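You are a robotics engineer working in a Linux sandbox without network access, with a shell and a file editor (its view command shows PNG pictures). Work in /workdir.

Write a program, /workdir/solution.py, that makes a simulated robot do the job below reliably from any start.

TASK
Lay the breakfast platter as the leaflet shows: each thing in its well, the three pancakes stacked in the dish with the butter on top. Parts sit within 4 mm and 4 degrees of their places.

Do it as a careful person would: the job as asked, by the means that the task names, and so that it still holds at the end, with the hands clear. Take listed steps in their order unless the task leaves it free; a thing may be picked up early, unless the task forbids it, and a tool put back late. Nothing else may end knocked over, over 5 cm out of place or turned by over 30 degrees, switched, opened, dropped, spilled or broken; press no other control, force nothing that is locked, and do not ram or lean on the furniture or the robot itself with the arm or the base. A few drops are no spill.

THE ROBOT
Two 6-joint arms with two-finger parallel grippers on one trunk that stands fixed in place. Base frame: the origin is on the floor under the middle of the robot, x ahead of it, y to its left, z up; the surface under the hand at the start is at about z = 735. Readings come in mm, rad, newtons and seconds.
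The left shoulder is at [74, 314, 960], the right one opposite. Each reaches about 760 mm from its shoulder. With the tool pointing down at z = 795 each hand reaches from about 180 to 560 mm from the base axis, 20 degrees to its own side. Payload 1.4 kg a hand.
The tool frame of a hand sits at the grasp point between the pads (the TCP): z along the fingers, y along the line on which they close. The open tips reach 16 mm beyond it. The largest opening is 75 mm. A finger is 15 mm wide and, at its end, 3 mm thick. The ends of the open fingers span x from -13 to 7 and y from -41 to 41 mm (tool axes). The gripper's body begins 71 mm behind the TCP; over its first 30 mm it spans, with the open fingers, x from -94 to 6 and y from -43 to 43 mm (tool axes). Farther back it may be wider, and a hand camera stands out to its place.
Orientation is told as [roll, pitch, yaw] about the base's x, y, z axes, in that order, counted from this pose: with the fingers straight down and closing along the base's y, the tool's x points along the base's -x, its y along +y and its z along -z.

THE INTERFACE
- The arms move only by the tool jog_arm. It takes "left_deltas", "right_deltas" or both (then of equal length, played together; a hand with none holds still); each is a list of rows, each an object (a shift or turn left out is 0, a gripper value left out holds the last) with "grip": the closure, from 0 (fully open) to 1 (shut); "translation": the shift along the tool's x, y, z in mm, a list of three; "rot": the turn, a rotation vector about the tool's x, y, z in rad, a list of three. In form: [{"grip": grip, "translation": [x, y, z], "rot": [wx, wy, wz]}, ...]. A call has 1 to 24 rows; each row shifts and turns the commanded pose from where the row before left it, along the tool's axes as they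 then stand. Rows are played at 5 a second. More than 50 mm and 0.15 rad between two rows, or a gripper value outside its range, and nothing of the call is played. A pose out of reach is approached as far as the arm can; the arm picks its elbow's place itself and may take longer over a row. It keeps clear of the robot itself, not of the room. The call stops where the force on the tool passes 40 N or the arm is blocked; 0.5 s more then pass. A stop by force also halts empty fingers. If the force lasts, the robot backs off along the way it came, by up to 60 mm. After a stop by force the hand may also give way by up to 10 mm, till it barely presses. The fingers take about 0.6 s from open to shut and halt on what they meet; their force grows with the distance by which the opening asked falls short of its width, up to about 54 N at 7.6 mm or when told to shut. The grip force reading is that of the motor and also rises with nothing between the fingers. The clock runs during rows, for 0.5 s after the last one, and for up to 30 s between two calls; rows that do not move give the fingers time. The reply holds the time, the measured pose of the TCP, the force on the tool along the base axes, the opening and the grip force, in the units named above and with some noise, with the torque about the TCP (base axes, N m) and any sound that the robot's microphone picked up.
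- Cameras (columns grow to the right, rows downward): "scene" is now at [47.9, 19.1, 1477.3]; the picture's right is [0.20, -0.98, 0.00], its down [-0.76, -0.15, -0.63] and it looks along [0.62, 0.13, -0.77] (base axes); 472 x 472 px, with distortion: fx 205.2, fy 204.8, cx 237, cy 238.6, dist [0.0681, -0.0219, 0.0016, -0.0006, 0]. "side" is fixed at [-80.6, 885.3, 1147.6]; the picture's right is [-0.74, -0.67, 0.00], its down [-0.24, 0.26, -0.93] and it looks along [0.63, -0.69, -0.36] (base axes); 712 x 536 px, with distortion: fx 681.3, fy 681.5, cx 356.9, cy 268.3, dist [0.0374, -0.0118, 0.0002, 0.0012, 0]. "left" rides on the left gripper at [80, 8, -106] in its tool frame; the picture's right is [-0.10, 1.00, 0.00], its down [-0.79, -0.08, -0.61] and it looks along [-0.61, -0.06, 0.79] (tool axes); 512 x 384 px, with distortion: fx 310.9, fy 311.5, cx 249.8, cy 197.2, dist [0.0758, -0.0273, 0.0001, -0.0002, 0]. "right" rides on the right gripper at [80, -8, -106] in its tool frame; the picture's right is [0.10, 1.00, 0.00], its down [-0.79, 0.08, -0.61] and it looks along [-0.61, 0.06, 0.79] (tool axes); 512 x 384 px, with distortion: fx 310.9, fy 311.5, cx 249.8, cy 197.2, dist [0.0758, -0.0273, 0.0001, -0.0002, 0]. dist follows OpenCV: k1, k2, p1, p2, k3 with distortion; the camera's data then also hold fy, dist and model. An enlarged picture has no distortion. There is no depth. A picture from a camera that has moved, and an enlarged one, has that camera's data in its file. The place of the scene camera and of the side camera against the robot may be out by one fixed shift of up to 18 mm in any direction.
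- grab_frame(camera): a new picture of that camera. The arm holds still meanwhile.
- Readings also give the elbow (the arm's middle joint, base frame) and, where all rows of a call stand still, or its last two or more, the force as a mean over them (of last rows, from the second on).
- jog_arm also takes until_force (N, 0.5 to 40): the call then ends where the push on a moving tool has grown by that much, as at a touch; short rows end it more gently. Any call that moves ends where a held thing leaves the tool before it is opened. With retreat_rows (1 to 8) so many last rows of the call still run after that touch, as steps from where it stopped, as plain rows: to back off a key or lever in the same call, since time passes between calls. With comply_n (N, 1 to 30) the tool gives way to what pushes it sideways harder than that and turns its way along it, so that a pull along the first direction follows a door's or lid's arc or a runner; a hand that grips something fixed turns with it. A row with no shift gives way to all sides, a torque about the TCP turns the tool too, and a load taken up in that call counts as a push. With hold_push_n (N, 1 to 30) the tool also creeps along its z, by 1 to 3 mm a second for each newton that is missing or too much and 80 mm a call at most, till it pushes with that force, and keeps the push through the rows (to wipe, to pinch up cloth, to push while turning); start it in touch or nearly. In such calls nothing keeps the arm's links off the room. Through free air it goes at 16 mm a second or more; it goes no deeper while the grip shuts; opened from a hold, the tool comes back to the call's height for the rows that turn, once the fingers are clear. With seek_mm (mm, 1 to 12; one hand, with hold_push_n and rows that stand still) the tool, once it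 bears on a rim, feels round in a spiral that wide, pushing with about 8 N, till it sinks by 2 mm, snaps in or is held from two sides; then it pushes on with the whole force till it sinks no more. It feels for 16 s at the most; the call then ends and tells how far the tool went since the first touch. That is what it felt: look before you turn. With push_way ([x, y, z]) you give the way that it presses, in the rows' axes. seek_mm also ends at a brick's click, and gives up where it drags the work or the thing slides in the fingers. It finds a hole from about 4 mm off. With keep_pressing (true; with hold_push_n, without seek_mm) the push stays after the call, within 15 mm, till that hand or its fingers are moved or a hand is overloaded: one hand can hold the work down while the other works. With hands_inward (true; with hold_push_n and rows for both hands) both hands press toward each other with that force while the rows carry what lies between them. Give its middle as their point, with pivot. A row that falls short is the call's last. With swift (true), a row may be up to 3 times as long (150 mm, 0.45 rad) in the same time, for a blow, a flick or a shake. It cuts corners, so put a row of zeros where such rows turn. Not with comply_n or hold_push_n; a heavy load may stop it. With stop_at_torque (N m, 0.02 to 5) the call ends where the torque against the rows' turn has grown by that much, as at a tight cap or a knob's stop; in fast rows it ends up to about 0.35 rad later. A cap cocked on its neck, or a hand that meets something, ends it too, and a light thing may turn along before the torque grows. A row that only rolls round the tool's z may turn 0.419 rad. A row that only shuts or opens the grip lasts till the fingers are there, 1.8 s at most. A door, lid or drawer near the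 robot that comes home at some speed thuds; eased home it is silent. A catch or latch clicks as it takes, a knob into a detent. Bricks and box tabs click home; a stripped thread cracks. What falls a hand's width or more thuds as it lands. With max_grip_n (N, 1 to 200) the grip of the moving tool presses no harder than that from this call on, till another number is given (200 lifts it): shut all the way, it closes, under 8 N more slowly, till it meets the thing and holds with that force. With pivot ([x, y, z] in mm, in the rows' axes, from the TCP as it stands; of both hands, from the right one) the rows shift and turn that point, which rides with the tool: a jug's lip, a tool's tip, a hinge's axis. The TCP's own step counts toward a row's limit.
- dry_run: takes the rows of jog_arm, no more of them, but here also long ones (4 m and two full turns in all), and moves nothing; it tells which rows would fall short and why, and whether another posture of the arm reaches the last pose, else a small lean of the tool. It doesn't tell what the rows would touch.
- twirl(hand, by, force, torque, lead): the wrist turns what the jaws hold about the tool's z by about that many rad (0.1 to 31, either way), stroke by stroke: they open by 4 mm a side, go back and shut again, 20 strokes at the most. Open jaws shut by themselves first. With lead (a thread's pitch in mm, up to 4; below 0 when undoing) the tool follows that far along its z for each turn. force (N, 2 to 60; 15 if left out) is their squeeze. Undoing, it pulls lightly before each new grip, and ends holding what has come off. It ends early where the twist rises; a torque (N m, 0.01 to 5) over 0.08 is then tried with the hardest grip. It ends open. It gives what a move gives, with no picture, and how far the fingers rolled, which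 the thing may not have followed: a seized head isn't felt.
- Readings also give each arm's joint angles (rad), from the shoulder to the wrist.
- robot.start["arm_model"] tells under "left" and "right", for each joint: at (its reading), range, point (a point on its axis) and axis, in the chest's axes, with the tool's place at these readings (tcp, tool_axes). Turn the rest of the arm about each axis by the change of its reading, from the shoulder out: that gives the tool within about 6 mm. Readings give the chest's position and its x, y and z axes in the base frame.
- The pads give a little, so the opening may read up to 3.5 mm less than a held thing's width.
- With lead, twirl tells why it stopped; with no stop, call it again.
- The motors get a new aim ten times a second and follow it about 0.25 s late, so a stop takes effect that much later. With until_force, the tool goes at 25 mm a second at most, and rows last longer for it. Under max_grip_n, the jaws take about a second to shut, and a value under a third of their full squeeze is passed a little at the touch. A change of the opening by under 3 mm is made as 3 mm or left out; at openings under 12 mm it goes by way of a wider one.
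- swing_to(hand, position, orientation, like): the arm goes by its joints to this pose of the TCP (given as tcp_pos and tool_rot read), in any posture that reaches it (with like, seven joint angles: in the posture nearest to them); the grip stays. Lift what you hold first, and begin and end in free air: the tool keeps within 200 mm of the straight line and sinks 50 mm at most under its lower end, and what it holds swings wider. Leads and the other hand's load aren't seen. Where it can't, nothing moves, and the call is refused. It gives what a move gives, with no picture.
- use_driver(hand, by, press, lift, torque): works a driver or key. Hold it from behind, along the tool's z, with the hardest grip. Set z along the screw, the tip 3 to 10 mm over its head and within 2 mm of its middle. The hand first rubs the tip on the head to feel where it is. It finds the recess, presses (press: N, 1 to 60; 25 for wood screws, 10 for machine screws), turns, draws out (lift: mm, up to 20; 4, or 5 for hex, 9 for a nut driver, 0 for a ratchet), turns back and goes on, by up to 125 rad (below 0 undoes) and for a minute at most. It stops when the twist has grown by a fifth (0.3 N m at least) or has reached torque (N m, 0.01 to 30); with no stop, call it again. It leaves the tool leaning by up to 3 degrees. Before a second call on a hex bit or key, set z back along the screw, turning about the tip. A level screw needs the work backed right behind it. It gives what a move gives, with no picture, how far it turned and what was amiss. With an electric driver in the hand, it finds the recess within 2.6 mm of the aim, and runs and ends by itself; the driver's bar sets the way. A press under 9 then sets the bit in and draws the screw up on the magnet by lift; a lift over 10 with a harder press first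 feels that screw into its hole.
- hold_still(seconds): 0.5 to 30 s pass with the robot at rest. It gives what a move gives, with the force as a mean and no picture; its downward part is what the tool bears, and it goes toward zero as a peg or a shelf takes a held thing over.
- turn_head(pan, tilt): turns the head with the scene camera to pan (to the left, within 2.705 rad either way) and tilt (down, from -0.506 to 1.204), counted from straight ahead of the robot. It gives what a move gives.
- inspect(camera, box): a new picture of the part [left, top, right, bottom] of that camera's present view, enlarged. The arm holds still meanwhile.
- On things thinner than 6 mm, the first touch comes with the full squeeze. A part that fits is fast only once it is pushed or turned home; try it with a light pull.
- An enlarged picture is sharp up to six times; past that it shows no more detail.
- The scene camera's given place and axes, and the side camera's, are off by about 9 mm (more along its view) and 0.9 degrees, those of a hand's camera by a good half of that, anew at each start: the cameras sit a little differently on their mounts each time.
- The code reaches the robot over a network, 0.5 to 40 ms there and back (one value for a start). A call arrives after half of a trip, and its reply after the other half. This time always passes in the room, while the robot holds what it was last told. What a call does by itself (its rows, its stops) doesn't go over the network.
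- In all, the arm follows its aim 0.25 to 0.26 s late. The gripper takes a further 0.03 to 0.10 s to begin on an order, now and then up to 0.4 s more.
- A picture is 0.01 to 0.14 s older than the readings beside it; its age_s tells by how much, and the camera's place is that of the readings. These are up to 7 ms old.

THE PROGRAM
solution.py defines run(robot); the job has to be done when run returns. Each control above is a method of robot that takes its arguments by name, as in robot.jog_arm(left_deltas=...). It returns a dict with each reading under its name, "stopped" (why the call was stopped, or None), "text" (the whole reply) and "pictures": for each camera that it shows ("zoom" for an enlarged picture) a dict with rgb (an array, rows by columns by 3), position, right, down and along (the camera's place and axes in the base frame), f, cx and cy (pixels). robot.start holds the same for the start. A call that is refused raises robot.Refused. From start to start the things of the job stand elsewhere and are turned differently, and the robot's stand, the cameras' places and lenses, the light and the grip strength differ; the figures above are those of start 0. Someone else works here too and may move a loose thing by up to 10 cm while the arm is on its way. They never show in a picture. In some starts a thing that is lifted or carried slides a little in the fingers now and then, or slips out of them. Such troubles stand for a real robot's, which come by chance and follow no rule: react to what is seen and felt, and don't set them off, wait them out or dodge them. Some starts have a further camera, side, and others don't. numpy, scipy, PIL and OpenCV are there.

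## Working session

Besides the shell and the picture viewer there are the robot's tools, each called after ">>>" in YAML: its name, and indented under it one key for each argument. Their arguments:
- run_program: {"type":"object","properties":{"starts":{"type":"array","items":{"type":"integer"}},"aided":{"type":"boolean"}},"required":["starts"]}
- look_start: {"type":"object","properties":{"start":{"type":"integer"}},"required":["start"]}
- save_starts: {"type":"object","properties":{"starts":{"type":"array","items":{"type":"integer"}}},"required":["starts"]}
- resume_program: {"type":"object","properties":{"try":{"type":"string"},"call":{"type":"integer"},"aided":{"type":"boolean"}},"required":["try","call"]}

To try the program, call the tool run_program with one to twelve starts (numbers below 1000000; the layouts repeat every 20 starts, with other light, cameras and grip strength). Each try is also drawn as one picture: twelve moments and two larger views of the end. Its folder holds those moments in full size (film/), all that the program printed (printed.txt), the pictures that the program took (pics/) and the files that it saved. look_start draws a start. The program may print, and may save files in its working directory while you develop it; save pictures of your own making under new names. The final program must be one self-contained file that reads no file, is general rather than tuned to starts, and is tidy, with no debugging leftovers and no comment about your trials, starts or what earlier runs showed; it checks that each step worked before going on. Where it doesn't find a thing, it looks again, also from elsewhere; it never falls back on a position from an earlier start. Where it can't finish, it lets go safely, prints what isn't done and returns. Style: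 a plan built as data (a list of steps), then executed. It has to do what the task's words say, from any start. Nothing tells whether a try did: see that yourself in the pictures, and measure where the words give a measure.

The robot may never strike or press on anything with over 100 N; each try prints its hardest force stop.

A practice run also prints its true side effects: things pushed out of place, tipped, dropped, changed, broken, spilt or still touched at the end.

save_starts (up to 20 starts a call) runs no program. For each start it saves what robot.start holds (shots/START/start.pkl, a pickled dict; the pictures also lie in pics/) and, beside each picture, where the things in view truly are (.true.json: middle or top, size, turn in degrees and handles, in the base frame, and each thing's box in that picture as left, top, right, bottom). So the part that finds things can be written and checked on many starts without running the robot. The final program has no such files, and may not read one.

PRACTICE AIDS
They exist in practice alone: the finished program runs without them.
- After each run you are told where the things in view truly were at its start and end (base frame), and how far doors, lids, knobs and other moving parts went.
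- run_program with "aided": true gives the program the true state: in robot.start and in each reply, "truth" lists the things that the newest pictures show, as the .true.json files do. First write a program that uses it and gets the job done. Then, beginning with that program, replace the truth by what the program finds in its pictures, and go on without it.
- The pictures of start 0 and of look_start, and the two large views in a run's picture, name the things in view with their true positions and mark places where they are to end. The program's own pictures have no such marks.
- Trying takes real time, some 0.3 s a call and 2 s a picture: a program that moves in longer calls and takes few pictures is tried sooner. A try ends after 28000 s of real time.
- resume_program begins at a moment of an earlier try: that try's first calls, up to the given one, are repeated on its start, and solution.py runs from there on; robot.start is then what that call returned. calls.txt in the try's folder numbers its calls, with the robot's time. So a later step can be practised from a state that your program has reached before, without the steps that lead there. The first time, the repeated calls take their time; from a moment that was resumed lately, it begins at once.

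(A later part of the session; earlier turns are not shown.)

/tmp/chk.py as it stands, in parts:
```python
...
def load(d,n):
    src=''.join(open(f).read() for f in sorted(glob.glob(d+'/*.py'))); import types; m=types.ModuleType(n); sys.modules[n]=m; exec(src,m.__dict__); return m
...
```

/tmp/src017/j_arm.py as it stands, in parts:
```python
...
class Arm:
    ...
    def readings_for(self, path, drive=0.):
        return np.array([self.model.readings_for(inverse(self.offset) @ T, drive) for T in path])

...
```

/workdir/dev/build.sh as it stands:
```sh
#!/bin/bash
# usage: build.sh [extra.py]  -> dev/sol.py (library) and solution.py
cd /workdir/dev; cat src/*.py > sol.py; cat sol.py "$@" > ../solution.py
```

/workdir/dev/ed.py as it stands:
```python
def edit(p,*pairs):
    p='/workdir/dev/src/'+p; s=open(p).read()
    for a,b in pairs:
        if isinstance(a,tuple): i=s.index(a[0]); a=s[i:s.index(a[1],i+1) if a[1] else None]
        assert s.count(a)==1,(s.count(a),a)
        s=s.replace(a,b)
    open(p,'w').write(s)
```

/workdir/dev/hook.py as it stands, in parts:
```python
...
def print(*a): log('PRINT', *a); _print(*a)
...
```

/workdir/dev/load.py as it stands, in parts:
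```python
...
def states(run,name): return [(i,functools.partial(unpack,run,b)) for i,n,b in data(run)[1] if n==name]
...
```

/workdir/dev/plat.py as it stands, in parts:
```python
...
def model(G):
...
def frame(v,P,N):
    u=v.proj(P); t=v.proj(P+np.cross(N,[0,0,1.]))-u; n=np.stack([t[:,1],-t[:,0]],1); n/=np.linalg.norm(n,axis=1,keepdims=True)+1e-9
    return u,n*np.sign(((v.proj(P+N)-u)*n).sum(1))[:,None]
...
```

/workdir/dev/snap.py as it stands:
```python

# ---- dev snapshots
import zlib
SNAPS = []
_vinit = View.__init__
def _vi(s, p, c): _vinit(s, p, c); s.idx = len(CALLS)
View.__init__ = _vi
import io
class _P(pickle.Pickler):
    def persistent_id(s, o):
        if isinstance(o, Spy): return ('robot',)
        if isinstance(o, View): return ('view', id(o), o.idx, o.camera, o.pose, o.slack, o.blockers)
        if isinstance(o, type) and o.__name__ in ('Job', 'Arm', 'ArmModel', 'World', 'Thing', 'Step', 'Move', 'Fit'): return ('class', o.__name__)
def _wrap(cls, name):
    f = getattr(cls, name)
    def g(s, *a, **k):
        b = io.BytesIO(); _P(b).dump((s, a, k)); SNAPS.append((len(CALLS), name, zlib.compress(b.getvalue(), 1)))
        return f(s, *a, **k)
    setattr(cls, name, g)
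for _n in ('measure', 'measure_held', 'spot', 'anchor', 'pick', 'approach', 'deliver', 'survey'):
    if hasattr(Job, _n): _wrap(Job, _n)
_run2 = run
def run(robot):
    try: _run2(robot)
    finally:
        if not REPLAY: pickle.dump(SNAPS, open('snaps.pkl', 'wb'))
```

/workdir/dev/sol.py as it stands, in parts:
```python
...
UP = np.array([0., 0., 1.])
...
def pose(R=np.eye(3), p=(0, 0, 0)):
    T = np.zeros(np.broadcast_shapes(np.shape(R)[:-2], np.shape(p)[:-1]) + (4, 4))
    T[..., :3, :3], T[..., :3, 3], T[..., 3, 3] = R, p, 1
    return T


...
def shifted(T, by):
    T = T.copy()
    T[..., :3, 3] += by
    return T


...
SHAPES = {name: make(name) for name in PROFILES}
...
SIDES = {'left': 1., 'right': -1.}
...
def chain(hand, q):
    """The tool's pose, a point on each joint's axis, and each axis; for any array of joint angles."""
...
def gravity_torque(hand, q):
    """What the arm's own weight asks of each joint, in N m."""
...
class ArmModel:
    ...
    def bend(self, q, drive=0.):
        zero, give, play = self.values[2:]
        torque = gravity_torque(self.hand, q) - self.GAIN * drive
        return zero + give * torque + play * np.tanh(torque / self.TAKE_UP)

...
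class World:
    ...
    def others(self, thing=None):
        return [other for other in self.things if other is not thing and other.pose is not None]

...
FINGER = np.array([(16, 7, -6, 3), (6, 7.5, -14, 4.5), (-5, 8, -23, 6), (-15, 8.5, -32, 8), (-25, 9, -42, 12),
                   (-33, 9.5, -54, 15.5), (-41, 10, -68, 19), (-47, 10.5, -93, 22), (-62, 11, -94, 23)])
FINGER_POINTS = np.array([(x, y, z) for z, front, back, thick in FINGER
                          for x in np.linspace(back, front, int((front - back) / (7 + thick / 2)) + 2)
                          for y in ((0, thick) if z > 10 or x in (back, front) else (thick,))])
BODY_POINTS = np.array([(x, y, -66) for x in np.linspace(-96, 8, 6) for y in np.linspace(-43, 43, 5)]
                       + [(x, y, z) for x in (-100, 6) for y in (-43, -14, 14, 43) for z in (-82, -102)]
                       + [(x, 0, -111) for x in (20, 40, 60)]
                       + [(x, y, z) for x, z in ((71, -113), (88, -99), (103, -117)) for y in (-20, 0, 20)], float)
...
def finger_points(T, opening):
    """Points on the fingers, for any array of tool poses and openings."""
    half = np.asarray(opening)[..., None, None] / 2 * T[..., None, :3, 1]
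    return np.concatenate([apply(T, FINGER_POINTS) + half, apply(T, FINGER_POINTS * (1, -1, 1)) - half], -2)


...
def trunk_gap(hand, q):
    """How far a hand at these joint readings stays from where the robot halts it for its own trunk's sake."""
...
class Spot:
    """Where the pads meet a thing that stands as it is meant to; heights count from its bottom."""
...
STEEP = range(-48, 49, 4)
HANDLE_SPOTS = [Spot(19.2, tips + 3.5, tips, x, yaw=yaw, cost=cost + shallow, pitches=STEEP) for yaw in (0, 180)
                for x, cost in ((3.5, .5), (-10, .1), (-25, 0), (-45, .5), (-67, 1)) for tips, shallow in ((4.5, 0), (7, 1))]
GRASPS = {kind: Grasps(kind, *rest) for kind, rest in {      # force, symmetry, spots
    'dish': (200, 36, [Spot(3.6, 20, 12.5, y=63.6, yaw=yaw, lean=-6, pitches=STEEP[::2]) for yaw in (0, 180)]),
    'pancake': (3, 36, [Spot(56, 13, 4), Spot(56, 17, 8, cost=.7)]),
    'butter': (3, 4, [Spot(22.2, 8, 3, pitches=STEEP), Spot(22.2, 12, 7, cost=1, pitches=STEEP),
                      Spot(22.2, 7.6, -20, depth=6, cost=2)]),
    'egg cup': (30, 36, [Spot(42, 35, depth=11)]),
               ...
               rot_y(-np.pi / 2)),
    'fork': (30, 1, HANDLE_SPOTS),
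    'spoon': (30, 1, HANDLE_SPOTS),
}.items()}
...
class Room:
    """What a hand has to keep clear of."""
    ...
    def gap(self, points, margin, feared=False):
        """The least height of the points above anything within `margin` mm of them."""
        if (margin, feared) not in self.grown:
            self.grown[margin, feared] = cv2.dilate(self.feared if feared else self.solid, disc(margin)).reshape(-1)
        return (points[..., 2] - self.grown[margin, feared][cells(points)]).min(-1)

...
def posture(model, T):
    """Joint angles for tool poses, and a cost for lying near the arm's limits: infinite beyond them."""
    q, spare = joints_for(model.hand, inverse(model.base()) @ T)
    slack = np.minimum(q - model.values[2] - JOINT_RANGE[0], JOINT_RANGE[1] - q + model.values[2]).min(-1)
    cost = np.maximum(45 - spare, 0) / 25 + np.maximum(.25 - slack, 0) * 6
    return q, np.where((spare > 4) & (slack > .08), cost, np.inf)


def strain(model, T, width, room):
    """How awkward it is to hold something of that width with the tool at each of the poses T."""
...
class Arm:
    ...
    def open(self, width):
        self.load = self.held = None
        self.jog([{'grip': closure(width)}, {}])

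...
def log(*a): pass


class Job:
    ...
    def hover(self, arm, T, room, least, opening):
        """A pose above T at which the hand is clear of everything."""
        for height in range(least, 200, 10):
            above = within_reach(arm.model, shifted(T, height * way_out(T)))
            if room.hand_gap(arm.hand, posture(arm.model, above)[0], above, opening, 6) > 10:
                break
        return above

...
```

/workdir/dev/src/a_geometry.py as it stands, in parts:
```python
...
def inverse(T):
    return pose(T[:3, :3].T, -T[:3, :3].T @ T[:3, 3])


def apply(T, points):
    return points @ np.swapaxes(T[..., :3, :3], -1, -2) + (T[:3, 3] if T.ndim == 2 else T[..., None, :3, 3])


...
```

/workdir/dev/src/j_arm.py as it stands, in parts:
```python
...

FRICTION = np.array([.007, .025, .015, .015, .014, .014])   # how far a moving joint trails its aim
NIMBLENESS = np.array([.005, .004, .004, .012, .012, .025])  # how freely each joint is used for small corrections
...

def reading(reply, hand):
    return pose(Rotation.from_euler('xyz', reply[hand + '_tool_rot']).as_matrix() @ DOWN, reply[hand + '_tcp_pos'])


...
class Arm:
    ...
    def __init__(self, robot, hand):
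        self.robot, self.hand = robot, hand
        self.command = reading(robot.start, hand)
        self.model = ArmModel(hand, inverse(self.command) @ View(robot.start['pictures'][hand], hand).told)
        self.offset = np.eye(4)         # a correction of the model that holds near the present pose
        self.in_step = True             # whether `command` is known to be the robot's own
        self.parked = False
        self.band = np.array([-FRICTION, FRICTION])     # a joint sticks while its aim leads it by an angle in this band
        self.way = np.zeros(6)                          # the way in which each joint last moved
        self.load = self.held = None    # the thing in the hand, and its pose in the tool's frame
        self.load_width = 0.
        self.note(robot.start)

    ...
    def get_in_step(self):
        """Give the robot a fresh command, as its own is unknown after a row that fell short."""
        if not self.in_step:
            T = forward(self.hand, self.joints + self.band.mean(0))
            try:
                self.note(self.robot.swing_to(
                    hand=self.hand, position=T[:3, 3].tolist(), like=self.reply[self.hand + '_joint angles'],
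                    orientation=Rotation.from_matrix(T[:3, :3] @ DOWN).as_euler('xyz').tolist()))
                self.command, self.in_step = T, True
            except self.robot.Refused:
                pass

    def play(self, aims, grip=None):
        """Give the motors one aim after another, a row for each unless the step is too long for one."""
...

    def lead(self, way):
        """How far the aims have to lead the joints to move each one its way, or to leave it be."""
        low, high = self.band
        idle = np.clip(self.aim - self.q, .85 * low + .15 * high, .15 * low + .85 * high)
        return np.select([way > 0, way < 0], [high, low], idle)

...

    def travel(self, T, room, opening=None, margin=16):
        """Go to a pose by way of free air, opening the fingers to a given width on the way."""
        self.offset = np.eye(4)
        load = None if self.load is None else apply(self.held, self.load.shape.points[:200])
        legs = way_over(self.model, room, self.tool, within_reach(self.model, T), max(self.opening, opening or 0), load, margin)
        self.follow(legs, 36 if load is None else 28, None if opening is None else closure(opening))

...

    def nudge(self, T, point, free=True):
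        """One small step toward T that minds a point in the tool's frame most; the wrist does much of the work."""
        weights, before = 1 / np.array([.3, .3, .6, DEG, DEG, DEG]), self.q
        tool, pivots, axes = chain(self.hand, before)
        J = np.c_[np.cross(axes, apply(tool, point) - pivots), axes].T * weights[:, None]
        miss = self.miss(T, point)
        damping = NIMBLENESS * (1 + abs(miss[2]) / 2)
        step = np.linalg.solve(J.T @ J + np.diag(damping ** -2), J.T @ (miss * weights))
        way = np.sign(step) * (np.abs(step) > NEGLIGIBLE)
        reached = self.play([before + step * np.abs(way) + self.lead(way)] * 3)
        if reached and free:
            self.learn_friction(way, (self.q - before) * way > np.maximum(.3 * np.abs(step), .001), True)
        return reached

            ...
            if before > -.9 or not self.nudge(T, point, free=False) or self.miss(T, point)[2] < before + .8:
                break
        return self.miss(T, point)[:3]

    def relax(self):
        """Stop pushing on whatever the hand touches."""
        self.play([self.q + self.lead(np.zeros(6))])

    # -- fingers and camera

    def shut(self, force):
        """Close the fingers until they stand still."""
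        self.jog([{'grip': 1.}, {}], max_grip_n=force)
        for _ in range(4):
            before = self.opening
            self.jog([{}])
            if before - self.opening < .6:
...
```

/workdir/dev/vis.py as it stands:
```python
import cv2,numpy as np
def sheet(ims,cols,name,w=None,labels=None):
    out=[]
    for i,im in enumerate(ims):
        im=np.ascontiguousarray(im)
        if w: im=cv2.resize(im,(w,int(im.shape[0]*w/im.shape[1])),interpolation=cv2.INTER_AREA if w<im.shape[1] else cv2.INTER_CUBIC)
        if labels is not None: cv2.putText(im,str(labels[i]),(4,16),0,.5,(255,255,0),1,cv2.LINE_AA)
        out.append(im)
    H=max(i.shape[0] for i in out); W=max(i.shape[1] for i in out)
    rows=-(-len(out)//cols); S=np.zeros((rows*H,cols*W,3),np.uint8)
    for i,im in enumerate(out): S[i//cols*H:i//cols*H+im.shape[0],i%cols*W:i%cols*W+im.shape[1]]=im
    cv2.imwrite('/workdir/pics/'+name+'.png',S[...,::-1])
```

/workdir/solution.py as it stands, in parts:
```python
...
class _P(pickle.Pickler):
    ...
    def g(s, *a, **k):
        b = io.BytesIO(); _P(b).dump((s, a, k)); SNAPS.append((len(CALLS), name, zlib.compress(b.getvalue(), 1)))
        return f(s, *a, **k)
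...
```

>>> run_program:
  starts: [1]
  aided: true

```text
start 1: the program ran to its end; ended at 191 s after 121 calls; force stops 0; side effects: none; picture: runs/023_start1/film.png
truly, at the start (base frame, mm): breakfast platter middle [415.0, 25.0, 742.0], turned -90.0 degrees; blue pancake dish middle [497.0, 385.0, 756.0], turned -48.0 degrees; mini pancake middle [347.0, 433.0, 755.0], turned -93.0 degrees; mini pancake middle [336.0, 341.0, 755.0], turned -23.0 degrees; mini pancake middle [261.0, 487.0, 754.0], turned -85.0 degrees; butter cube middle [246.0, 271.0, 750.0], turned 105.0 degrees; white egg cup middle [431.0, 250.0, 762.0], turned 62.0 degrees; boiled egg middle [340.0, 221.0, 763.0], turned 46.0 degrees; blue coffee cup middle [515.0, -236.0, 772.0], turned -122.0 degrees; corked syrup cruet middle [390.0, -387.0, 788.0], turned 31.0 degrees; white jam pot middle [547.0, -414.0, 763.0], turned -60.0 degrees; jam pot lid middle [322.0, -392.0, 756.0], turned 85.0 degrees; rolled red napkin middle [341.0, -206.0, 759.0], turned -92.0 degrees; dessert fork middle [339.0, -266.0, 751.0], turned -90.0 degrees; egg spoon middle [337.0, -322.0, 751.0], turned -94.0 degrees; green prep board middle [400.0, -296.0, 739.0], turned -92.0 degrees
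truly, at the end (base frame, mm): breakfast platter middle [415.0, 25.0, 742.0], turned -90.0 degrees; blue pancake dish middle [497.0, 385.0, 756.0], turned -48.0 degrees; mini pancake middle [347.0, 433.0, 755.0], turned -93.0 degrees; mini pancake middle [336.0, 341.0, 755.0], turned -23.0 degrees; mini pancake middle [261.0, 487.0, 754.0], turned -85.0 degrees; butter cube middle [246.0, 271.0, 750.0], turned 105.0 degrees; white egg cup middle [431.0, 250.0, 762.0], turned 62.0 degrees; boiled egg middle [340.0, 221.0, 763.0], turned 46.0 degrees; blue coffee cup middle [515.0, -236.0, 772.0], turned -122.0 degrees; corked syrup cruet middle [390.0, -387.0, 788.0], turned 31.0 degrees; white jam pot middle [547.0, -414.0, 763.0], turned -60.0 degrees; jam pot lid middle [322.0, -392.0, 756.0], turned 85.0 degrees; rolled red napkin middle [341.0, -206.0, 759.0], turned -92.0 degrees; dessert fork middle [339.0, -266.0, 751.0], turned -90.0 degrees; egg spoon middle [337.0, -322.0, 751.0], turned -94.0 degrees; green prep board middle [381.0, 357.0, 746.0], turned -93.0 degrees
```

```bash
cd /workdir/dev; bash build.sh hook.py snap.py; python - <<'E'
import pickle,numpy as np
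np.set_printoptions(precision=0,formatter={'float':lambda x:'%5.1f'%x},linewidth=200)
O=pickle.load(open('/workdir/runs/023_start1/out.pkl','rb'))
for k in dict.fromkeys((a,b) for a,b,c in O):
    v=np.array([c for a,b,c in O if (a,b)==k])*1e3; print(k,'mean',v.mean(0),'sd',v.std(0),*(('J3',v[:,2].round().astype(int),'J4',v[:,3].round().astype(int)) if len(v)>5 else ()))
st,calls=pickle.load(open('/workdir/runs/023_start1/calls.pkl','rb')); print([i for i,c in enumerate(calls) if 'reach' in c[2].get('text','')])
E
```

```text
((1, 0, 0.02), 'move') mean [  7.4  23.7  24.2  12.8  21.4  19.1] sd [  1.4   2.7   3.4   2.3   1.7   2.0] J3 [25 23 26 18 24 28 25 21 22 31] J4 [ 9 13 13 15 16 10 11 16 14 11]
((1, 0, 0.02), 'zero') mean [  0.2   0.8   3.4   1.1   3.0   3.4] sd [  0.3   0.7   2.6   1.2   1.0   1.5]
((1, 0, 0.02), 'tiny') mean [  0.1   0.6   1.1   0.1   0.2   0.1] sd [  0.1   0.1   0.1   0.9   0.2   0.1]
((1, 6, 0.02), 'move') mean [  5.1  23.1  22.7   9.2  17.1  13.3] sd [  2.4   4.4   5.5   6.5   1.6   2.5] J3 [17 27 24 29 30 19 21 12 27 21] J4 [ 5  3  2  2  4 14 13 21 13 15]
((1, 6, 0.02), 'zero') mean [  0.1   0.5   0.9  -0.4   0.0   0.1] sd [  0.1   0.0   0.1   0.2   0.0   0.1]
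((1, 6, 0.02), 'tiny') mean [  0.1   0.4   0.8  -0.4   0.0   0.1] sd [  0.1   0.1   0.3   0.2   0.0   0.1]
((6, 0, 0.02), 'move') mean [  9.1  22.7  23.9   7.7  19.0  16.3] sd [  1.9   2.4   4.3   5.9   2.6   3.3] J3 [16 23 28 27 21 19 22 24 27 31] J4 [17  9  5  8 13  9 15 -1  3  0]
((6, 0, 0.02), 'zero') mean [ -0.4   0.5   1.1   0.2   0.8   0.3] sd [  0.2   0.8   1.1   1.7   1.1   0.6]
((6, 0, 0.02), 'tiny') mean [  0.2  -0.3  -0.4   0.7   0.2   0.2] sd [  0.0   0.7   1.0   1.2   0.2   0.0]
((6, 3, 0.02), 'move') mean [  9.1  19.9  27.1   2.4  17.2  15.2] sd [  2.2   2.2   4.5   3.8   2.8   2.3] J3 [20 21 23 28 26 34 29 26 32 32] J4 [ 7  1  8  5  0 -4  3  5  1 -2]
((6, 3, 0.02), 'zero') mean [  0.2   0.7   1.2  -0.5   0.0   0.2] sd [  0.1   0.1   0.3   0.3   0.0   0.1]
((6, 3, 0.02), 'tiny') mean [  0.2   0.5   1.1  -0.6   0.0   0.2] sd [  0.0   0.2   0.5   0.3   0.0   0.0]
((2, 1, 0.008), 'move') mean [  9.8  19.0  30.3  -2.7  17.3  15.8] sd [  2.5   1.2   3.6   2.1   2.7   3.5] J3 [24 26 32 33 37 33 28 30 28 32] J4 [ 1 -2 -2 -3 -7 -3 -1 -3 -6 -3]
((1, 1, 0.003), 'move') mean [  9.6  15.1  26.5  -2.0  17.5  17.1] sd [  1.8   2.4   2.9   2.1   1.9   1.7] J3 [21 24 25 28 30 30 28 30 25 24] J4 [-3 -2  2 -3 -4 -2  0 -6 -3 -1]
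(1, 'repeat') mean [  6.3  17.4  32.6  -7.5  19.3  17.9] sd [  3.5   3.2   6.5   5.4   1.5   3.5] J3 [26 22 39 35 32 32 43 30 41 25] J4 [  1   2 -11  -9 -12  -6 -12  -7 -16  -5]
(5, 'repeat') mean [  8.6  14.7  31.8  -8.4  18.2  17.1] sd [  2.0   3.4   3.9   3.1   1.8   3.3] J3 [33 29 31 29 36 29 32 25 35 40] J4 [ -9  -9  -9  -2 -11  -9  -6  -7  -8 -14]
[]
```

```bash
cd /workdir/dev; cp -r src /tmp/src019; head -22 src/a_geometry.py; cat ed.py; python - <<'E'
from ed import edit
edit('j_arm.py',
(("FRICTION = np.array(","def reading("),'''FRICTION = np.array([.007, .0055, .012, .0135, .015, .0145])    # how far a moving joint trails its aim,
BURDEN = np.array([0, .0024, 0, 0, 0, 0])                       # how much more for each N m that it bears,
TAUT = np.array([.6, 0, 0, .25, .6, .6])                        # and the share of this that takes up its play at rest
RELUCTANCE = np.array([1.5, 1.2, 2., 1., .6, .7])               # against using each joint for a small correction
JOINT_SETS = np.array(list(product((0, 1), repeat=6)))
LIFTER = np.eye(6)[1]                                           # the joint that raises and lowers the whole arm


'''),
("""        self.band = np.array([-FRICTION, FRICTION])     # a joint sticks while its aim leads it by an angle in this band
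        self.way = np.zeros(6)                          # the way in which each joint last moved
""","""        self.sag = np.zeros(6)          # how far the joints would rest from their aims if there were no friction
        self.way = np.zeros(6)          # the way in which each joint last moved
"""),
("self.joints + self.band.mean(0)","self.joints + self.sag"),
(("    def lead(self, way):","    def travel("),'''    def lead(self, q, way):
        """How far the aims have to lead joints at q to move each one its way, or to leave it be."""
        return self.sag + np.where(way, way, TAUT * self.way) * (FRICTION + BURDEN * np.abs(gravity_torque(self.hand, q)))

    def drive(self, path, ways, grip=None):
        """Move the joints along a path, then ease off until friction holds them; tell whether it was all in reach."""
        aims = [q + self.lead(q, way) for q, way in zip(path, ways)]
        self.way = np.where(ways[-1], ways[-1], self.way)
        reached = self.play(aims + aims[-1:] * 2 + [path[-1] + self.lead(path[-1], np.zeros(6))], grip)
        self.get_in_step()
        return reached

    def learn_sag(self, change):
        self.sag = np.clip(self.sag + change, -.06, .06)

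    def follow(self, legs, pace=30., grip=None):
        """Go along legs of tool poses, at about `pace` mm a row."""
        path, ways = [self.q], [np.zeros(6)]
        for leg in legs:
            q = self.model.readings_for(inverse(self.offset) @ leg)
            length = np.maximum(np.linalg.norm(np.diff(leg[:, :3, 3], axis=0), axis=1), 270 * np.abs(np.diff(q, axis=0)).max(1))
            run = np.r_[0, np.cumsum(length)]
            if run[-1] < 1:
                continue
            at = np.linspace(0, run[-1], int(run[-1] / pace) + 2)
            q = np.stack([np.interp(at, run, column) for column in q.T], 1)
            for here, step in zip(q, np.gradient(q, axis=0)):
                path.append(here)
                ways.append(np.where(np.abs(step) > .0015, np.sign(step), ways[-1]))
        if self.drive(path[1:] or path, ways[1:] or ways, grip):
            self.learn_sag(.6 * (path[-1] - self.q) * np.abs(ways[-1]))

'''),
(("    def nudge(","    # -- fingers and camera"),'''    def jacobian(self, point):
        """How each joint moves and turns a point in the tool's frame."""
        tool, pivots, axes = chain(self.hand, self.q)
        return np.c_[np.cross(axes, apply(tool, point) - pivots), axes].T

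    def correction(self, T, point, leeway, reluctance):
        """Joint steps toward T. No joint goes just where it is told, so as few are used as will do."""
        J, miss = self.jacobian(point) / leeway[:, None], self.miss(T, point) / leeway
        used = J.T * JOINT_SETS[..., None]
        steps = np.linalg.solve(used @ used.transpose(0, 2, 1) + 200 * np.eye(6), used @ miss[:, None])[..., 0]
        return steps[(((miss - steps @ J.T) ** 2 + 200 * steps ** 2).sum(1) + JOINT_SETS @ reluctance).argmin()]

    def settle(self, T, point, leeway, tries, hover=None):
        """Edge the tool toward T until a point in the tool's frame is near enough; return what that point still lacks.

        With `hover`, a least and a greatest height, stay that far short of T, so that the lifting joint alone can do the rest.
        """
        for attempt in range(tries + 1):
            step = self.correction(T, point, leeway * (1 + attempt / 14), RELUCTANCE - (3 * LIFTER if hover else 0))
            lack, lift = self.miss(T, point)[:3], self.jacobian(point)[:3, 1]
            if hover:
                lack -= lift * lack[2] / lift[2]
                step[1] = 0 if hover[0] < -lift[2] * step[1] < hover[1] else step[1] + np.mean(hover) / lift[2]
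            goal, way = self.q + step, np.sign(step)
            if attempt == tries or not step.any() or not self.drive([goal] * 2, [way] * 2):
                break
            stuck = (goal - self.q) * way > np.abs(step) - .0012
            self.learn_sag(.5 * (goal - self.q) * np.abs(way) + .3 * stuck * (self.lead(goal, way) - self.sag) * np.abs(way))
        log('settle', attempt, bool(hover), self.miss(T, point)[2])
        return lack

    def set_down(self, T, point):
        """Go the last few mm down to T, pressing gently on whatever comes first; return what the point still lacks."""
        lack = self.miss(T, point)[:3]
        for extra in (1.5, 3.5, 5):
            before, step = lack[2], LIFTER * (lack[2] - extra) / self.jacobian(point)[2, 1]
            self.drive([self.q + share * step for share in (.1, .4, .7, 1)], [LIFTER] * 4)
            lack = self.miss(T, point)[:3]
            if lack[2] > -1.2 or (extra > 1.5 and lack[2] < before + 1):
                break
        return lack

'''))
E
grep -n "import" src/a_geometry.py
```

```text
"""Lay the breakfast platter as its leaflet shows.

The platter serves as a calibration target for the head camera and for both arms. Each thing is
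found by its colour, measured by fitting its outline, carried (by way of a resting place where one
grasp cannot do it), set down, and measured again. Lengths are in mm, angles in rad.
"""
import copy
from contextlib import suppress
from dataclasses import dataclass, field, replace
from functools import partial

import cv2
import numpy as np
from scipy.spatial.transform import Rotation

# ---------------------------------------------------------------- geometry

UP = np.array([0., 0., 1.])
DOWN = np.diag([-1., 1., -1.])      # tool axes with the fingers pointing down
DEG = np.pi / 180


def edit(p,*pairs):
    p='/workdir/dev/src/'+p; s=open(p).read()
    for a,b in pairs:
        if isinstance(a,tuple): i=s.index(a[0]); a=s[i:s.index(a[1],i+1) if a[1] else None]
        assert s.count(a)==1,(s.count(a),a)
        s=s.replace(a,b)
    open(p,'w').write(s)
7:import copy
8:from contextlib import suppress
9:from dataclasses import dataclass, field, replace
10:from functools import partial
12:import cv2
13:import numpy as np
14:from scipy.spatial.transform import Rotation
```

```bash
cd /workdir/dev; cat > sp1.py <<'E'
from load import *
import copy
for run,call in (('019_2',612),('019_1',507)):
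    i,f=[s for s in states(run,'deliver') if s[0]>=call][0]; job,a=f(); arm,target,step=a; world=job.world; thing=arm.load
    room=Room(world,thing); P=world.platter
    for t in world.others(thing):
        if t.kind in('dish','cup','cruet','egg'): print(t.kind,apply(inverse(P),t.pose[:3,3]))
    goal=job.goal(step); T=goal@inverse(arm.held); print(run,i,arm.hand,'tool in platter',(inverse(P)@T)[:3,3],(inverse(P)@T)[:3,:3].T, arm.opening)
    for lift in (0,3,5):
        Tl=shifted(T,lift*UP); q,c=posture(arm.model,Tl)
        fp=finger_points(Tl,arm.opening+4); g=room.gap(fp[:,None],0); k=g.argmin()
        bp=apply(Tl,BODY_POINTS); gb=room.gap(bp[:,None],6)-2
        print(lift,c,'finger',g[k],apply(inverse(P),fp[k]),FINGER_POINTS[k%len(FINGER_POINTS)],'body',gb.min(),BODY_POINTS[gb.argmin()],'trunk',trunk_gap(arm.hand,q-arm.model.bend(q)))
    tab=GRASPS['spoon']
    for h in SIDES:
        s=strain(job.models[h],goal@tab.poses[0],tab.width,room).reshape(2,5,2,-1)
        print(h); 
        for yaw in range(2):
            for x in range(5): print(yaw,x,' '.join('%2.0f'%v if np.isfinite(v) else ' .' for v in s[yaw,x,0]),' | ',' '.join('%2.0f'%v if np.isfinite(v) else ' .' for v in s[yaw,x,1]))
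E
python sp1.py
```

```text
dish [-38.78   0.47   8.65]
cup [ -62.48 -138.65   24.55]
cruet [ 74.03 -42.84  39.88]
egg [  62.28 -134.27   50.56]
019_2 613 left tool in platter [-99.31 -88.    19.18] [[ 0.94 -0.    0.33]
 [-0.   -1.    0.  ]
 [ 0.33 -0.   -0.94]] 19.2
0 0.9805603894568198 finger 2.0943571592880517 [-99.68 -99.6    2.09] [-6.  0. 16.] body 62.73943393448826 [-96. -43. -66.] trunk 7.927270159271217
3 0.9811608172398381 finger 5.094357159288052 [-99.68 -99.6    5.09] [-6.  0. 16.] body 65.73943393448826 [-96. -43. -66.] trunk 7.955481534003411
5 0.9815610752918205 finger 7.094357159288052 [-99.68 -99.6    7.09] [-6.  0. 16.] body 67.73943393448826 [-96. -43. -66.] trunk 7.974259280221702
left
0 0  .  .  .  .  .  .  .  .  .  .  .  .  .  .  .  .  .  .  .  .  .  .  .  .  .  |   .  .  .  .  .  .  .  .  .  .  .  7  .  .  .  .  .  .  .  .  .  .  .  .  .
0 1  .  .  .  .  .  .  .  .  .  .  .  .  .  .  .  .  .  .  .  .  .  .  .  .  .  |   .  .  .  .  .  .  .  .  .  .  .  .  .  .  .  .  .  .  .  .  .  .  .  .  .
0 2  .  .  .  .  .  .  .  .  .  .  .  .  .  .  .  .  .  .  .  .  .  .  .  .  .  |   .  .  .  .  .  .  .  .  .  .  .  .  .  .  .  .  .  .  .  .  .  .  .  .  .
0 3  .  .  .  .  .  .  .  .  .  .  .  .  .  .  .  .  .  .  .  .  .  .  .  .  .  |   .  .  .  .  .  .  .  .  .  .  .  .  .  .  .  .  .  .  .  .  .  .  .  .  .
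0 4  .  .  .  .  .  .  .  9  .  .  .  .  .  .  .  .  .  .  .  .  .  .  .  .  .  |   .  .  .  .  .  .  .  9  .  .  .  .  .  .  .  .  .  .  .  .  .  .  .  .  .
1 0  .  .  .  .  .  .  .  .  .  .  .  .  .  .  .  .  .  .  .  .  .  .  .  .  .  |   .  .  .  .  .  .  .  .  .  .  .  .  .  .  .  .  .  .  .  .  .  .  .  .  .
1 1  .  .  .  .  .  .  .  .  .  .  .  .  .  .  .  .  .  .  .  .  .  .  .  .  .  |   .  .  .  .  .  .  .  .  .  .  .  .  .  .  .  .  .  .  .  .  .  .  .  .  .
1 2  .  .  .  .  .  .  .  .  .  .  .  .  .  .  .  .  .  .  .  .  .  .  .  .  .  |   .  .  .  .  .  .  .  .  .  .  .  .  .  .  .  .  .  .  .  .  .  .  .  .  .
1 3  .  .  .  .  .  .  .  .  .  .  .  .  .  .  .  .  .  .  .  .  .  .  .  .  .  |   .  .  .  .  .  .  .  .  .  .  .  .  .  .  .  .  .  .  .  .  .  .  .  .  .
1 4  .  .  .  .  .  .  .  .  .  .  .  .  .  .  .  .  .  3  6  .  .  .  .  .  .  |   .  .  .  .  .  .  .  .  .  .  .  .  .  .  .  .  .  3  6  .  .  .  .  .  .
right
0 0  .  .  .  .  .  .  .  .  .  .  .  .  .  .  .  .  .  .  .  .  .  .  .  .  .  |   .  .  .  .  .  .  .  .  .  .  .  7  .  .  .  .  .  .  .  .  .  .  .  .  .
0 1  .  .  .  .  .  .  .  .  .  .  .  .  .  .  .  .  .  .  .  .  .  .  .  .  .  |   .  .  .  .  .  .  .  .  .  .  .  .  .  .  .  .  .  .  .  .  .  .  .  .  .
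0 2  .  .  .  .  .  .  .  .  .  .  .  .  .  .  .  .  .  .  .  .  .  .  .  .  .  |   .  .  .  .  .  .  .  .  .  .  .  .  .  .  .  .  .  .  .  .  .  .  .  .  .
0 3  .  .  .  .  .  .  .  .  .  .  .  .  .  .  .  .  .  .  .  .  .  .  .  .  .  |   .  .  .  .  .  .  .  .  .  .  .  .  .  .  .  .  .  .  .  .  .  .  .  .  .
0 4  .  .  .  .  .  .  9  9  .  .  .  .  .  .  .  .  .  .  .  .  .  .  .  .  .  |   .  .  .  .  .  .  9  9  .  .  .  .  .  .  .  .  .  .  .  .  .  .  .  .  .
1 0  .  .  .  .  .  .  .  .  .  .  .  .  .  .  .  .  .  .  .  .  .  .  .  .  .  |   .  .  .  .  .  .  .  .  .  .  .  .  .  .  .  .  .  .  .  .  .  .  .  .  .
1 1  .  .  .  .  .  .  .  .  .  .  .  .  .  .  .  .  .  .  .  .  .  .  .  .  .  |   .  .  .  .  .  .  .  .  .  .  .  .  .  .  .  .  .  .  .  .  .  .  .  .  .
1 2  .  .  .  .  .  .  .  .  .  .  .  .  .  .  .  .  .  .  .  .  .  .  .  .  .  |   .  .  .  .  .  .  .  .  .  .  .  .  .  .  .  .  .  .  .  .  .  .  .  .  .
1 3  .  .  .  .  .  .  .  .  .  .  .  .  .  .  .  .  .  .  .  .  .  .  .  .  .  |   .  .  .  .  .  .  .  .  .  .  .  .  .  .  .  .  .  .  .  .  .  .  .  .  .
1 4  .  .  .  .  .  .  .  .  .  .  .  .  .  .  .  .  .  .  .  .  .  .  .  .  .  |   .  .  .  .  .  .  .  .  .  .  .  .  .  .  .  .  .  .  .  .  .  .  .  .  .
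dish [-39.31  -0.68   8.62]
cup [ -63.42 -140.34   24.55]
cruet [ 73.4  -42.51  39.9 ]
egg [  60.78 -133.78   50.83]
019_1 508 right tool in platter [-27.01 -88.    16.81] [[-0.99  0.   -0.14]
 [ 0.    1.    0.  ]
 [ 0.14  0.   -0.99]] 19.4
0 0.0 finger -4.295951086267451 [ -40.99 -115.2    48.17] [  9.5  15.5 -33. ] body 15.560820177065352 [-96. -43. -66.] trunk 99.21996660855638
3 0.0 finger -1.2959510862674506 [ -40.99 -115.2    51.17] [  9.5  15.5 -33. ] body 18.560820177065352 [-96. -43. -66.] trunk 99.32780810719359
5 0.0 finger 0.7040489137325494 [ -40.99 -115.2    53.17] [  9.5  15.5 -33. ] body 20.560820177065352 [-96. -43. -66.] trunk 99.44315669698875
left
0 0  .  .  .  .  .  .  .  .  .  .  8  .  .  .  .  .  .  .  .  .  .  .  .  .  .  |   .  .  .  .  .  .  .  .  .  .  8  .  .  .  .  .  .  .  .  .  .  .  .  .  .
0 1  .  .  .  .  .  .  .  .  .  .  .  .  .  .  .  .  .  .  .  .  .  .  .  .  .  |   .  .  .  .  .  .  .  .  .  .  .  .  .  .  .  .  .  .  .  .  .  .  .  .  .
0 2  .  .  .  .  .  .  .  .  .  .  .  .  .  .  .  .  .  .  .  .  .  .  .  .  .  |   .  .  .  .  .  .  .  .  .  .  .  .  .  .  .  .  .  .  .  .  .  .  .  .  .
0 3  9  9  9  9  .  .  .  .  .  .  .  .  .  .  .  .  .  .  .  .  .  .  .  .  .  |   9  9  9  9  .  .  .  .  .  .  .  .  .  .  .  .  .  .  .  .  .  .  .  .  .
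0 4  .  .  .  .  .  .  7  9  .  .  .  .  .  .  .  .  .  .  .  .  .  .  .  .  .  |   .  .  .  .  .  .  7  7  .  .  .  .  .  .  .  .  .  .  .  .  .  .  .  .  .
1 0  .  .  .  .  .  .  .  .  .  .  .  .  .  .  .  .  .  .  .  .  .  .  .  .  .  |   .  .  .  .  .  .  .  .  .  .  .  .  .  .  .  .  .  .  .  .  .  .  .  .  .
1 1  .  .  .  .  .  .  .  .  .  .  .  .  .  .  .  .  .  .  .  .  .  .  .  .  .  |   .  .  .  .  .  .  .  .  .  .  .  .  .  .  .  .  .  .  .  .  .  .  .  .  .
1 2  .  .  .  .  .  .  .  .  .  .  .  .  .  .  .  .  .  .  .  .  .  .  .  .  .  |   .  .  .  .  .  .  .  .  .  .  .  .  .  .  .  .  .  .  .  .  .  .  .  .  .
1 3  .  .  .  .  .  .  .  .  .  .  .  .  .  .  .  .  .  .  .  .  .  .  .  .  .  |   .  .  .  .  .  .  .  .  .  .  .  .  .  .  .  .  .  .  .  .  .  .  .  .  .
1 4  .  .  .  .  .  .  .  .  .  .  .  .  .  .  .  .  .  .  .  .  .  .  .  .  .  |   .  .  .  .  .  .  .  .  .  .  .  .  .  .  .  .  .  .  .  .  .  .  .  .  .
right
0 0  .  .  .  .  .  .  .  .  .  .  7  .  .  .  .  .  .  .  .  .  .  .  .  .  .  |   .  .  .  .  .  .  .  .  .  .  7  .  .  .  .  .  .  .  .  .  .  .  .  .  .
0 1  .  .  .  .  .  .  .  .  .  .  .  .  .  .  .  .  .  .  .  .  .  .  .  .  .  |   .  .  .  .  .  .  .  .  .  .  .  .  .  .  .  .  .  .  .  .  .  .  .  .  .
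0 2  .  .  .  .  .  .  .  .  .  .  .  .  .  .  .  .  .  .  .  .  .  .  .  .  .  |   .  .  .  .  .  .  .  .  .  .  .  .  .  .  .  .  .  .  .  .  .  .  .  .  .
0 3  9  9  9  8  .  .  .  .  .  .  .  .  .  .  .  .  .  .  .  .  .  .  .  .  .  |   9  9  9  9  .  .  .  .  .  .  .  .  .  .  .  .  .  .  .  .  .  .  .  .  .
0 4  .  .  .  .  .  7  7  8  .  .  .  .  .  .  .  .  .  .  .  .  .  .  .  .  .  |   .  .  .  .  .  7  7  6  .  .  .  .  .  .  .  .  .  .  .  .  .  .  .  .  .
1 0  .  .  .  .  .  .  .  .  .  .  .  .  .  .  .  .  .  .  .  .  .  .  .  .  .  |   .  .  .  .  .  .  .  .  .  .  .  .  .  .  .  .  .  .  .  .  .  .  .  .  .
1 1  .  .  .  .  .  .  .  .  .  .  .  .  .  .  .  .  .  .  .  .  .  .  .  .  .  |   .  .  .  .  .  .  .  .  .  .  .  .  .  .  .  .  .  .  .  .  .  .  .  .  .
1 2  .  .  .  .  .  .  .  .  .  .  .  .  .  .  .  .  .  .  .  .  .  .  .  .  .  |   .  .  .  .  .  .  .  .  .  .  .  .  .  .  .  .  .  .  .  .  .  .  .  .  .
1 3  .  .  .  .  .  .  .  .  .  .  .  .  .  .  .  .  .  .  .  .  .  .  .  .  .  |   .  .  .  .  .  .  .  .  .  .  .  .  .  .  .  .  .  .  .  .  .  .  .  .  .
1 4  .  .  .  .  .  .  .  .  .  .  .  .  .  .  .  .  .  .  .  .  .  .  .  .  .  |   .  .  .  .  .  .  .  .  .  .  .  .  .  .  .  .  .  .  .  .  .  .  .  .  .
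```

```bash
cd /workdir/dev; python - <<'E'
from ed import edit
edit('a_geometry.py',("from functools import partial\n","from functools import partial\nfrom itertools import product\n"))
edit('h_hand.py',
(("HANDLE_SPOTS = ","GRASPS = {"),'''CUTLERY_SPOTS = [Spot(19.2, tips + 3.5, tips, x, yaw=yaw, cost=cost + shallow, pitches=STEEP) for yaw in (0, 180)
                 for x, cost in ((3.5, .5), (-10, .1), (-25, 0), (-45, .5), (-67, 1)) for tips, shallow in ((5.5, 0), (7.5, 1))]
CUTLERY_SPOTS += [Spot(4.9, 7, 3, x, yaw=yaw, depth=4, cost=1, pitches=pitches)        # by the neck, where room is scarce
                  for yaw, x, pitches in ((0, 19.5, range(-28, 1, 4)), (180, 22, range(-28, -11, 4)))]
'''),
("""    'fork': (30, 1, HANDLE_SPOTS),
    'spoon': (30, 1, HANDLE_SPOTS),""","""    'fork': (30, 1, CUTLERY_SPOTS),
    'spoon': (30, 1, CUTLERY_SPOTS),"""))
E
cat src/*.py > sol.py; python - <<'E'
from load import *
tab=GRASPS['spoon']
for k in range(len(tab.width)):
    if tab.width[k]<6:
        T=tab.poses[0,k]; 
        # least distance of the closed fingers from the handle's end (x<8) and from the bowl, below their tops
        f=np.array([(x,0,z) for z in np.linspace(16,-10,53) for x in (np.interp(-z,-FINGER[:,0],FINGER[:,1]),np.interp(-z,-FINGER[:,0],FINGER[:,2]))]); p=apply(T,f); p[:,2]+=7.9
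        print(k,'z axis',T[:3,2],'tips',p[:2,2],'min x below 15.8: %.1f'%p[p[:,2]<15.8,0].min(),'max x below 11: %.1f'%p[p[:,2]<11,0].max())
print(SHAPES['spoon'].vertices.min(0),SHAPES['spoon'].vertices.max(0))
for run,call in (('019_2',612),('019_1',507),('019_3',671),('019_18',507)):
    i,f=[s for s in states(run,'deliver') if s[0]>=call][0]; job,a=f(); arm=a[0]; world=job.world; room=Room(world,arm.load); step=job.steps[-2]; step.let_go=1; goal=job.goal(step)
    for h in SIDES:
        s=strain(job.models[h],goal@tab.poses[0],tab.width,room); print(run,h,'handle %.1f'%s[tab.width>6].min(),s[tab.width<6].round(1))
E
```

```text
500 z axis [ 0.47  0.   -0.88] tips [3.  9.1] min x below 15.8: 7.8 max x below 11: 27.0
501 z axis [ 0.41  0.   -0.91] tips [3.   8.29] min x below 15.8: 8.4 max x below 11: 27.3
502 z axis [ 0.34  0.   -0.94] tips [3.   7.45] min x below 15.8: 9.1 max x below 11: 27.5
503 z axis [ 0.28  0.   -0.96] tips [3.   6.58] min x below 15.8: 9.5 max x below 11: 28.1
504 z axis [ 0.21  0.   -0.98] tips [3.  5.7] min x below 15.8: 10.2 max x below 11: 28.8
505 z axis [ 0.14  0.   -0.99] tips [3.   4.81] min x below 15.8: 10.7 max x below 11: 29.6
506 z axis [ 0.07  0.   -1.  ] tips [3.   3.91] min x below 15.8: 11.3 max x below 11: 30.5
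507 z axis [ 0.  0. -1.] tips [3. 3.] min x below 15.8: 11.9 max x below 11: 31.5
508 z axis [-0.47  0.   -0.88] tips [3.  9.1] min x below 15.8: 13.6 max x below 11: 30.9
509 z axis [-0.41  0.   -0.91] tips [3.   8.29] min x below 15.8: 12.9 max x below 11: 30.6
510 z axis [-0.34  0.   -0.94] tips [3.   7.45] min x below 15.8: 12.3 max x below 11: 30.5
511 z axis [-0.28  0.   -0.96] tips [3.   6.58] min x below 15.8: 11.4 max x below 11: 30.2
512 z axis [-0.21  0.   -0.98] tips [3.  5.7] min x below 15.8: 10.4 max x below 11: 30.1
[-75.5 -14.1  -7.9] [76.2 14.1  7.9]
019_2 left handle 2.8 [inf 7.7 7.6 7.5 7.4 7.3 7.3 inf inf inf inf inf inf]
019_2 right handle 8.8 [inf 7.7 7.6 7.5 7.4 7.3 7.3 inf inf inf inf inf inf]
019_1 left handle 7.2 [inf 5.7 5.6 5.5 5.7 6.1 inf inf inf inf inf inf inf]
019_1 right handle 6.7 [inf 5.7 5.6 5.5 5.4 5.3 inf inf inf inf inf inf inf]
019_3 left handle 1.8 [inf 7.7 7.6 7.7 8.2 8.7 inf inf inf inf inf inf inf]
019_3 right handle 1.8 [inf 7.7 7.6 7.5 7.4 7.3 7.7 inf inf inf inf inf inf]
019_18 left handle 7.0 [inf 6.3 6.6 9.  inf inf inf inf inf inf inf inf inf]
019_18 right handle 7.1 [inf 5.7 5.6 7.5 5.4 5.3 inf inf inf inf inf inf inf]
```

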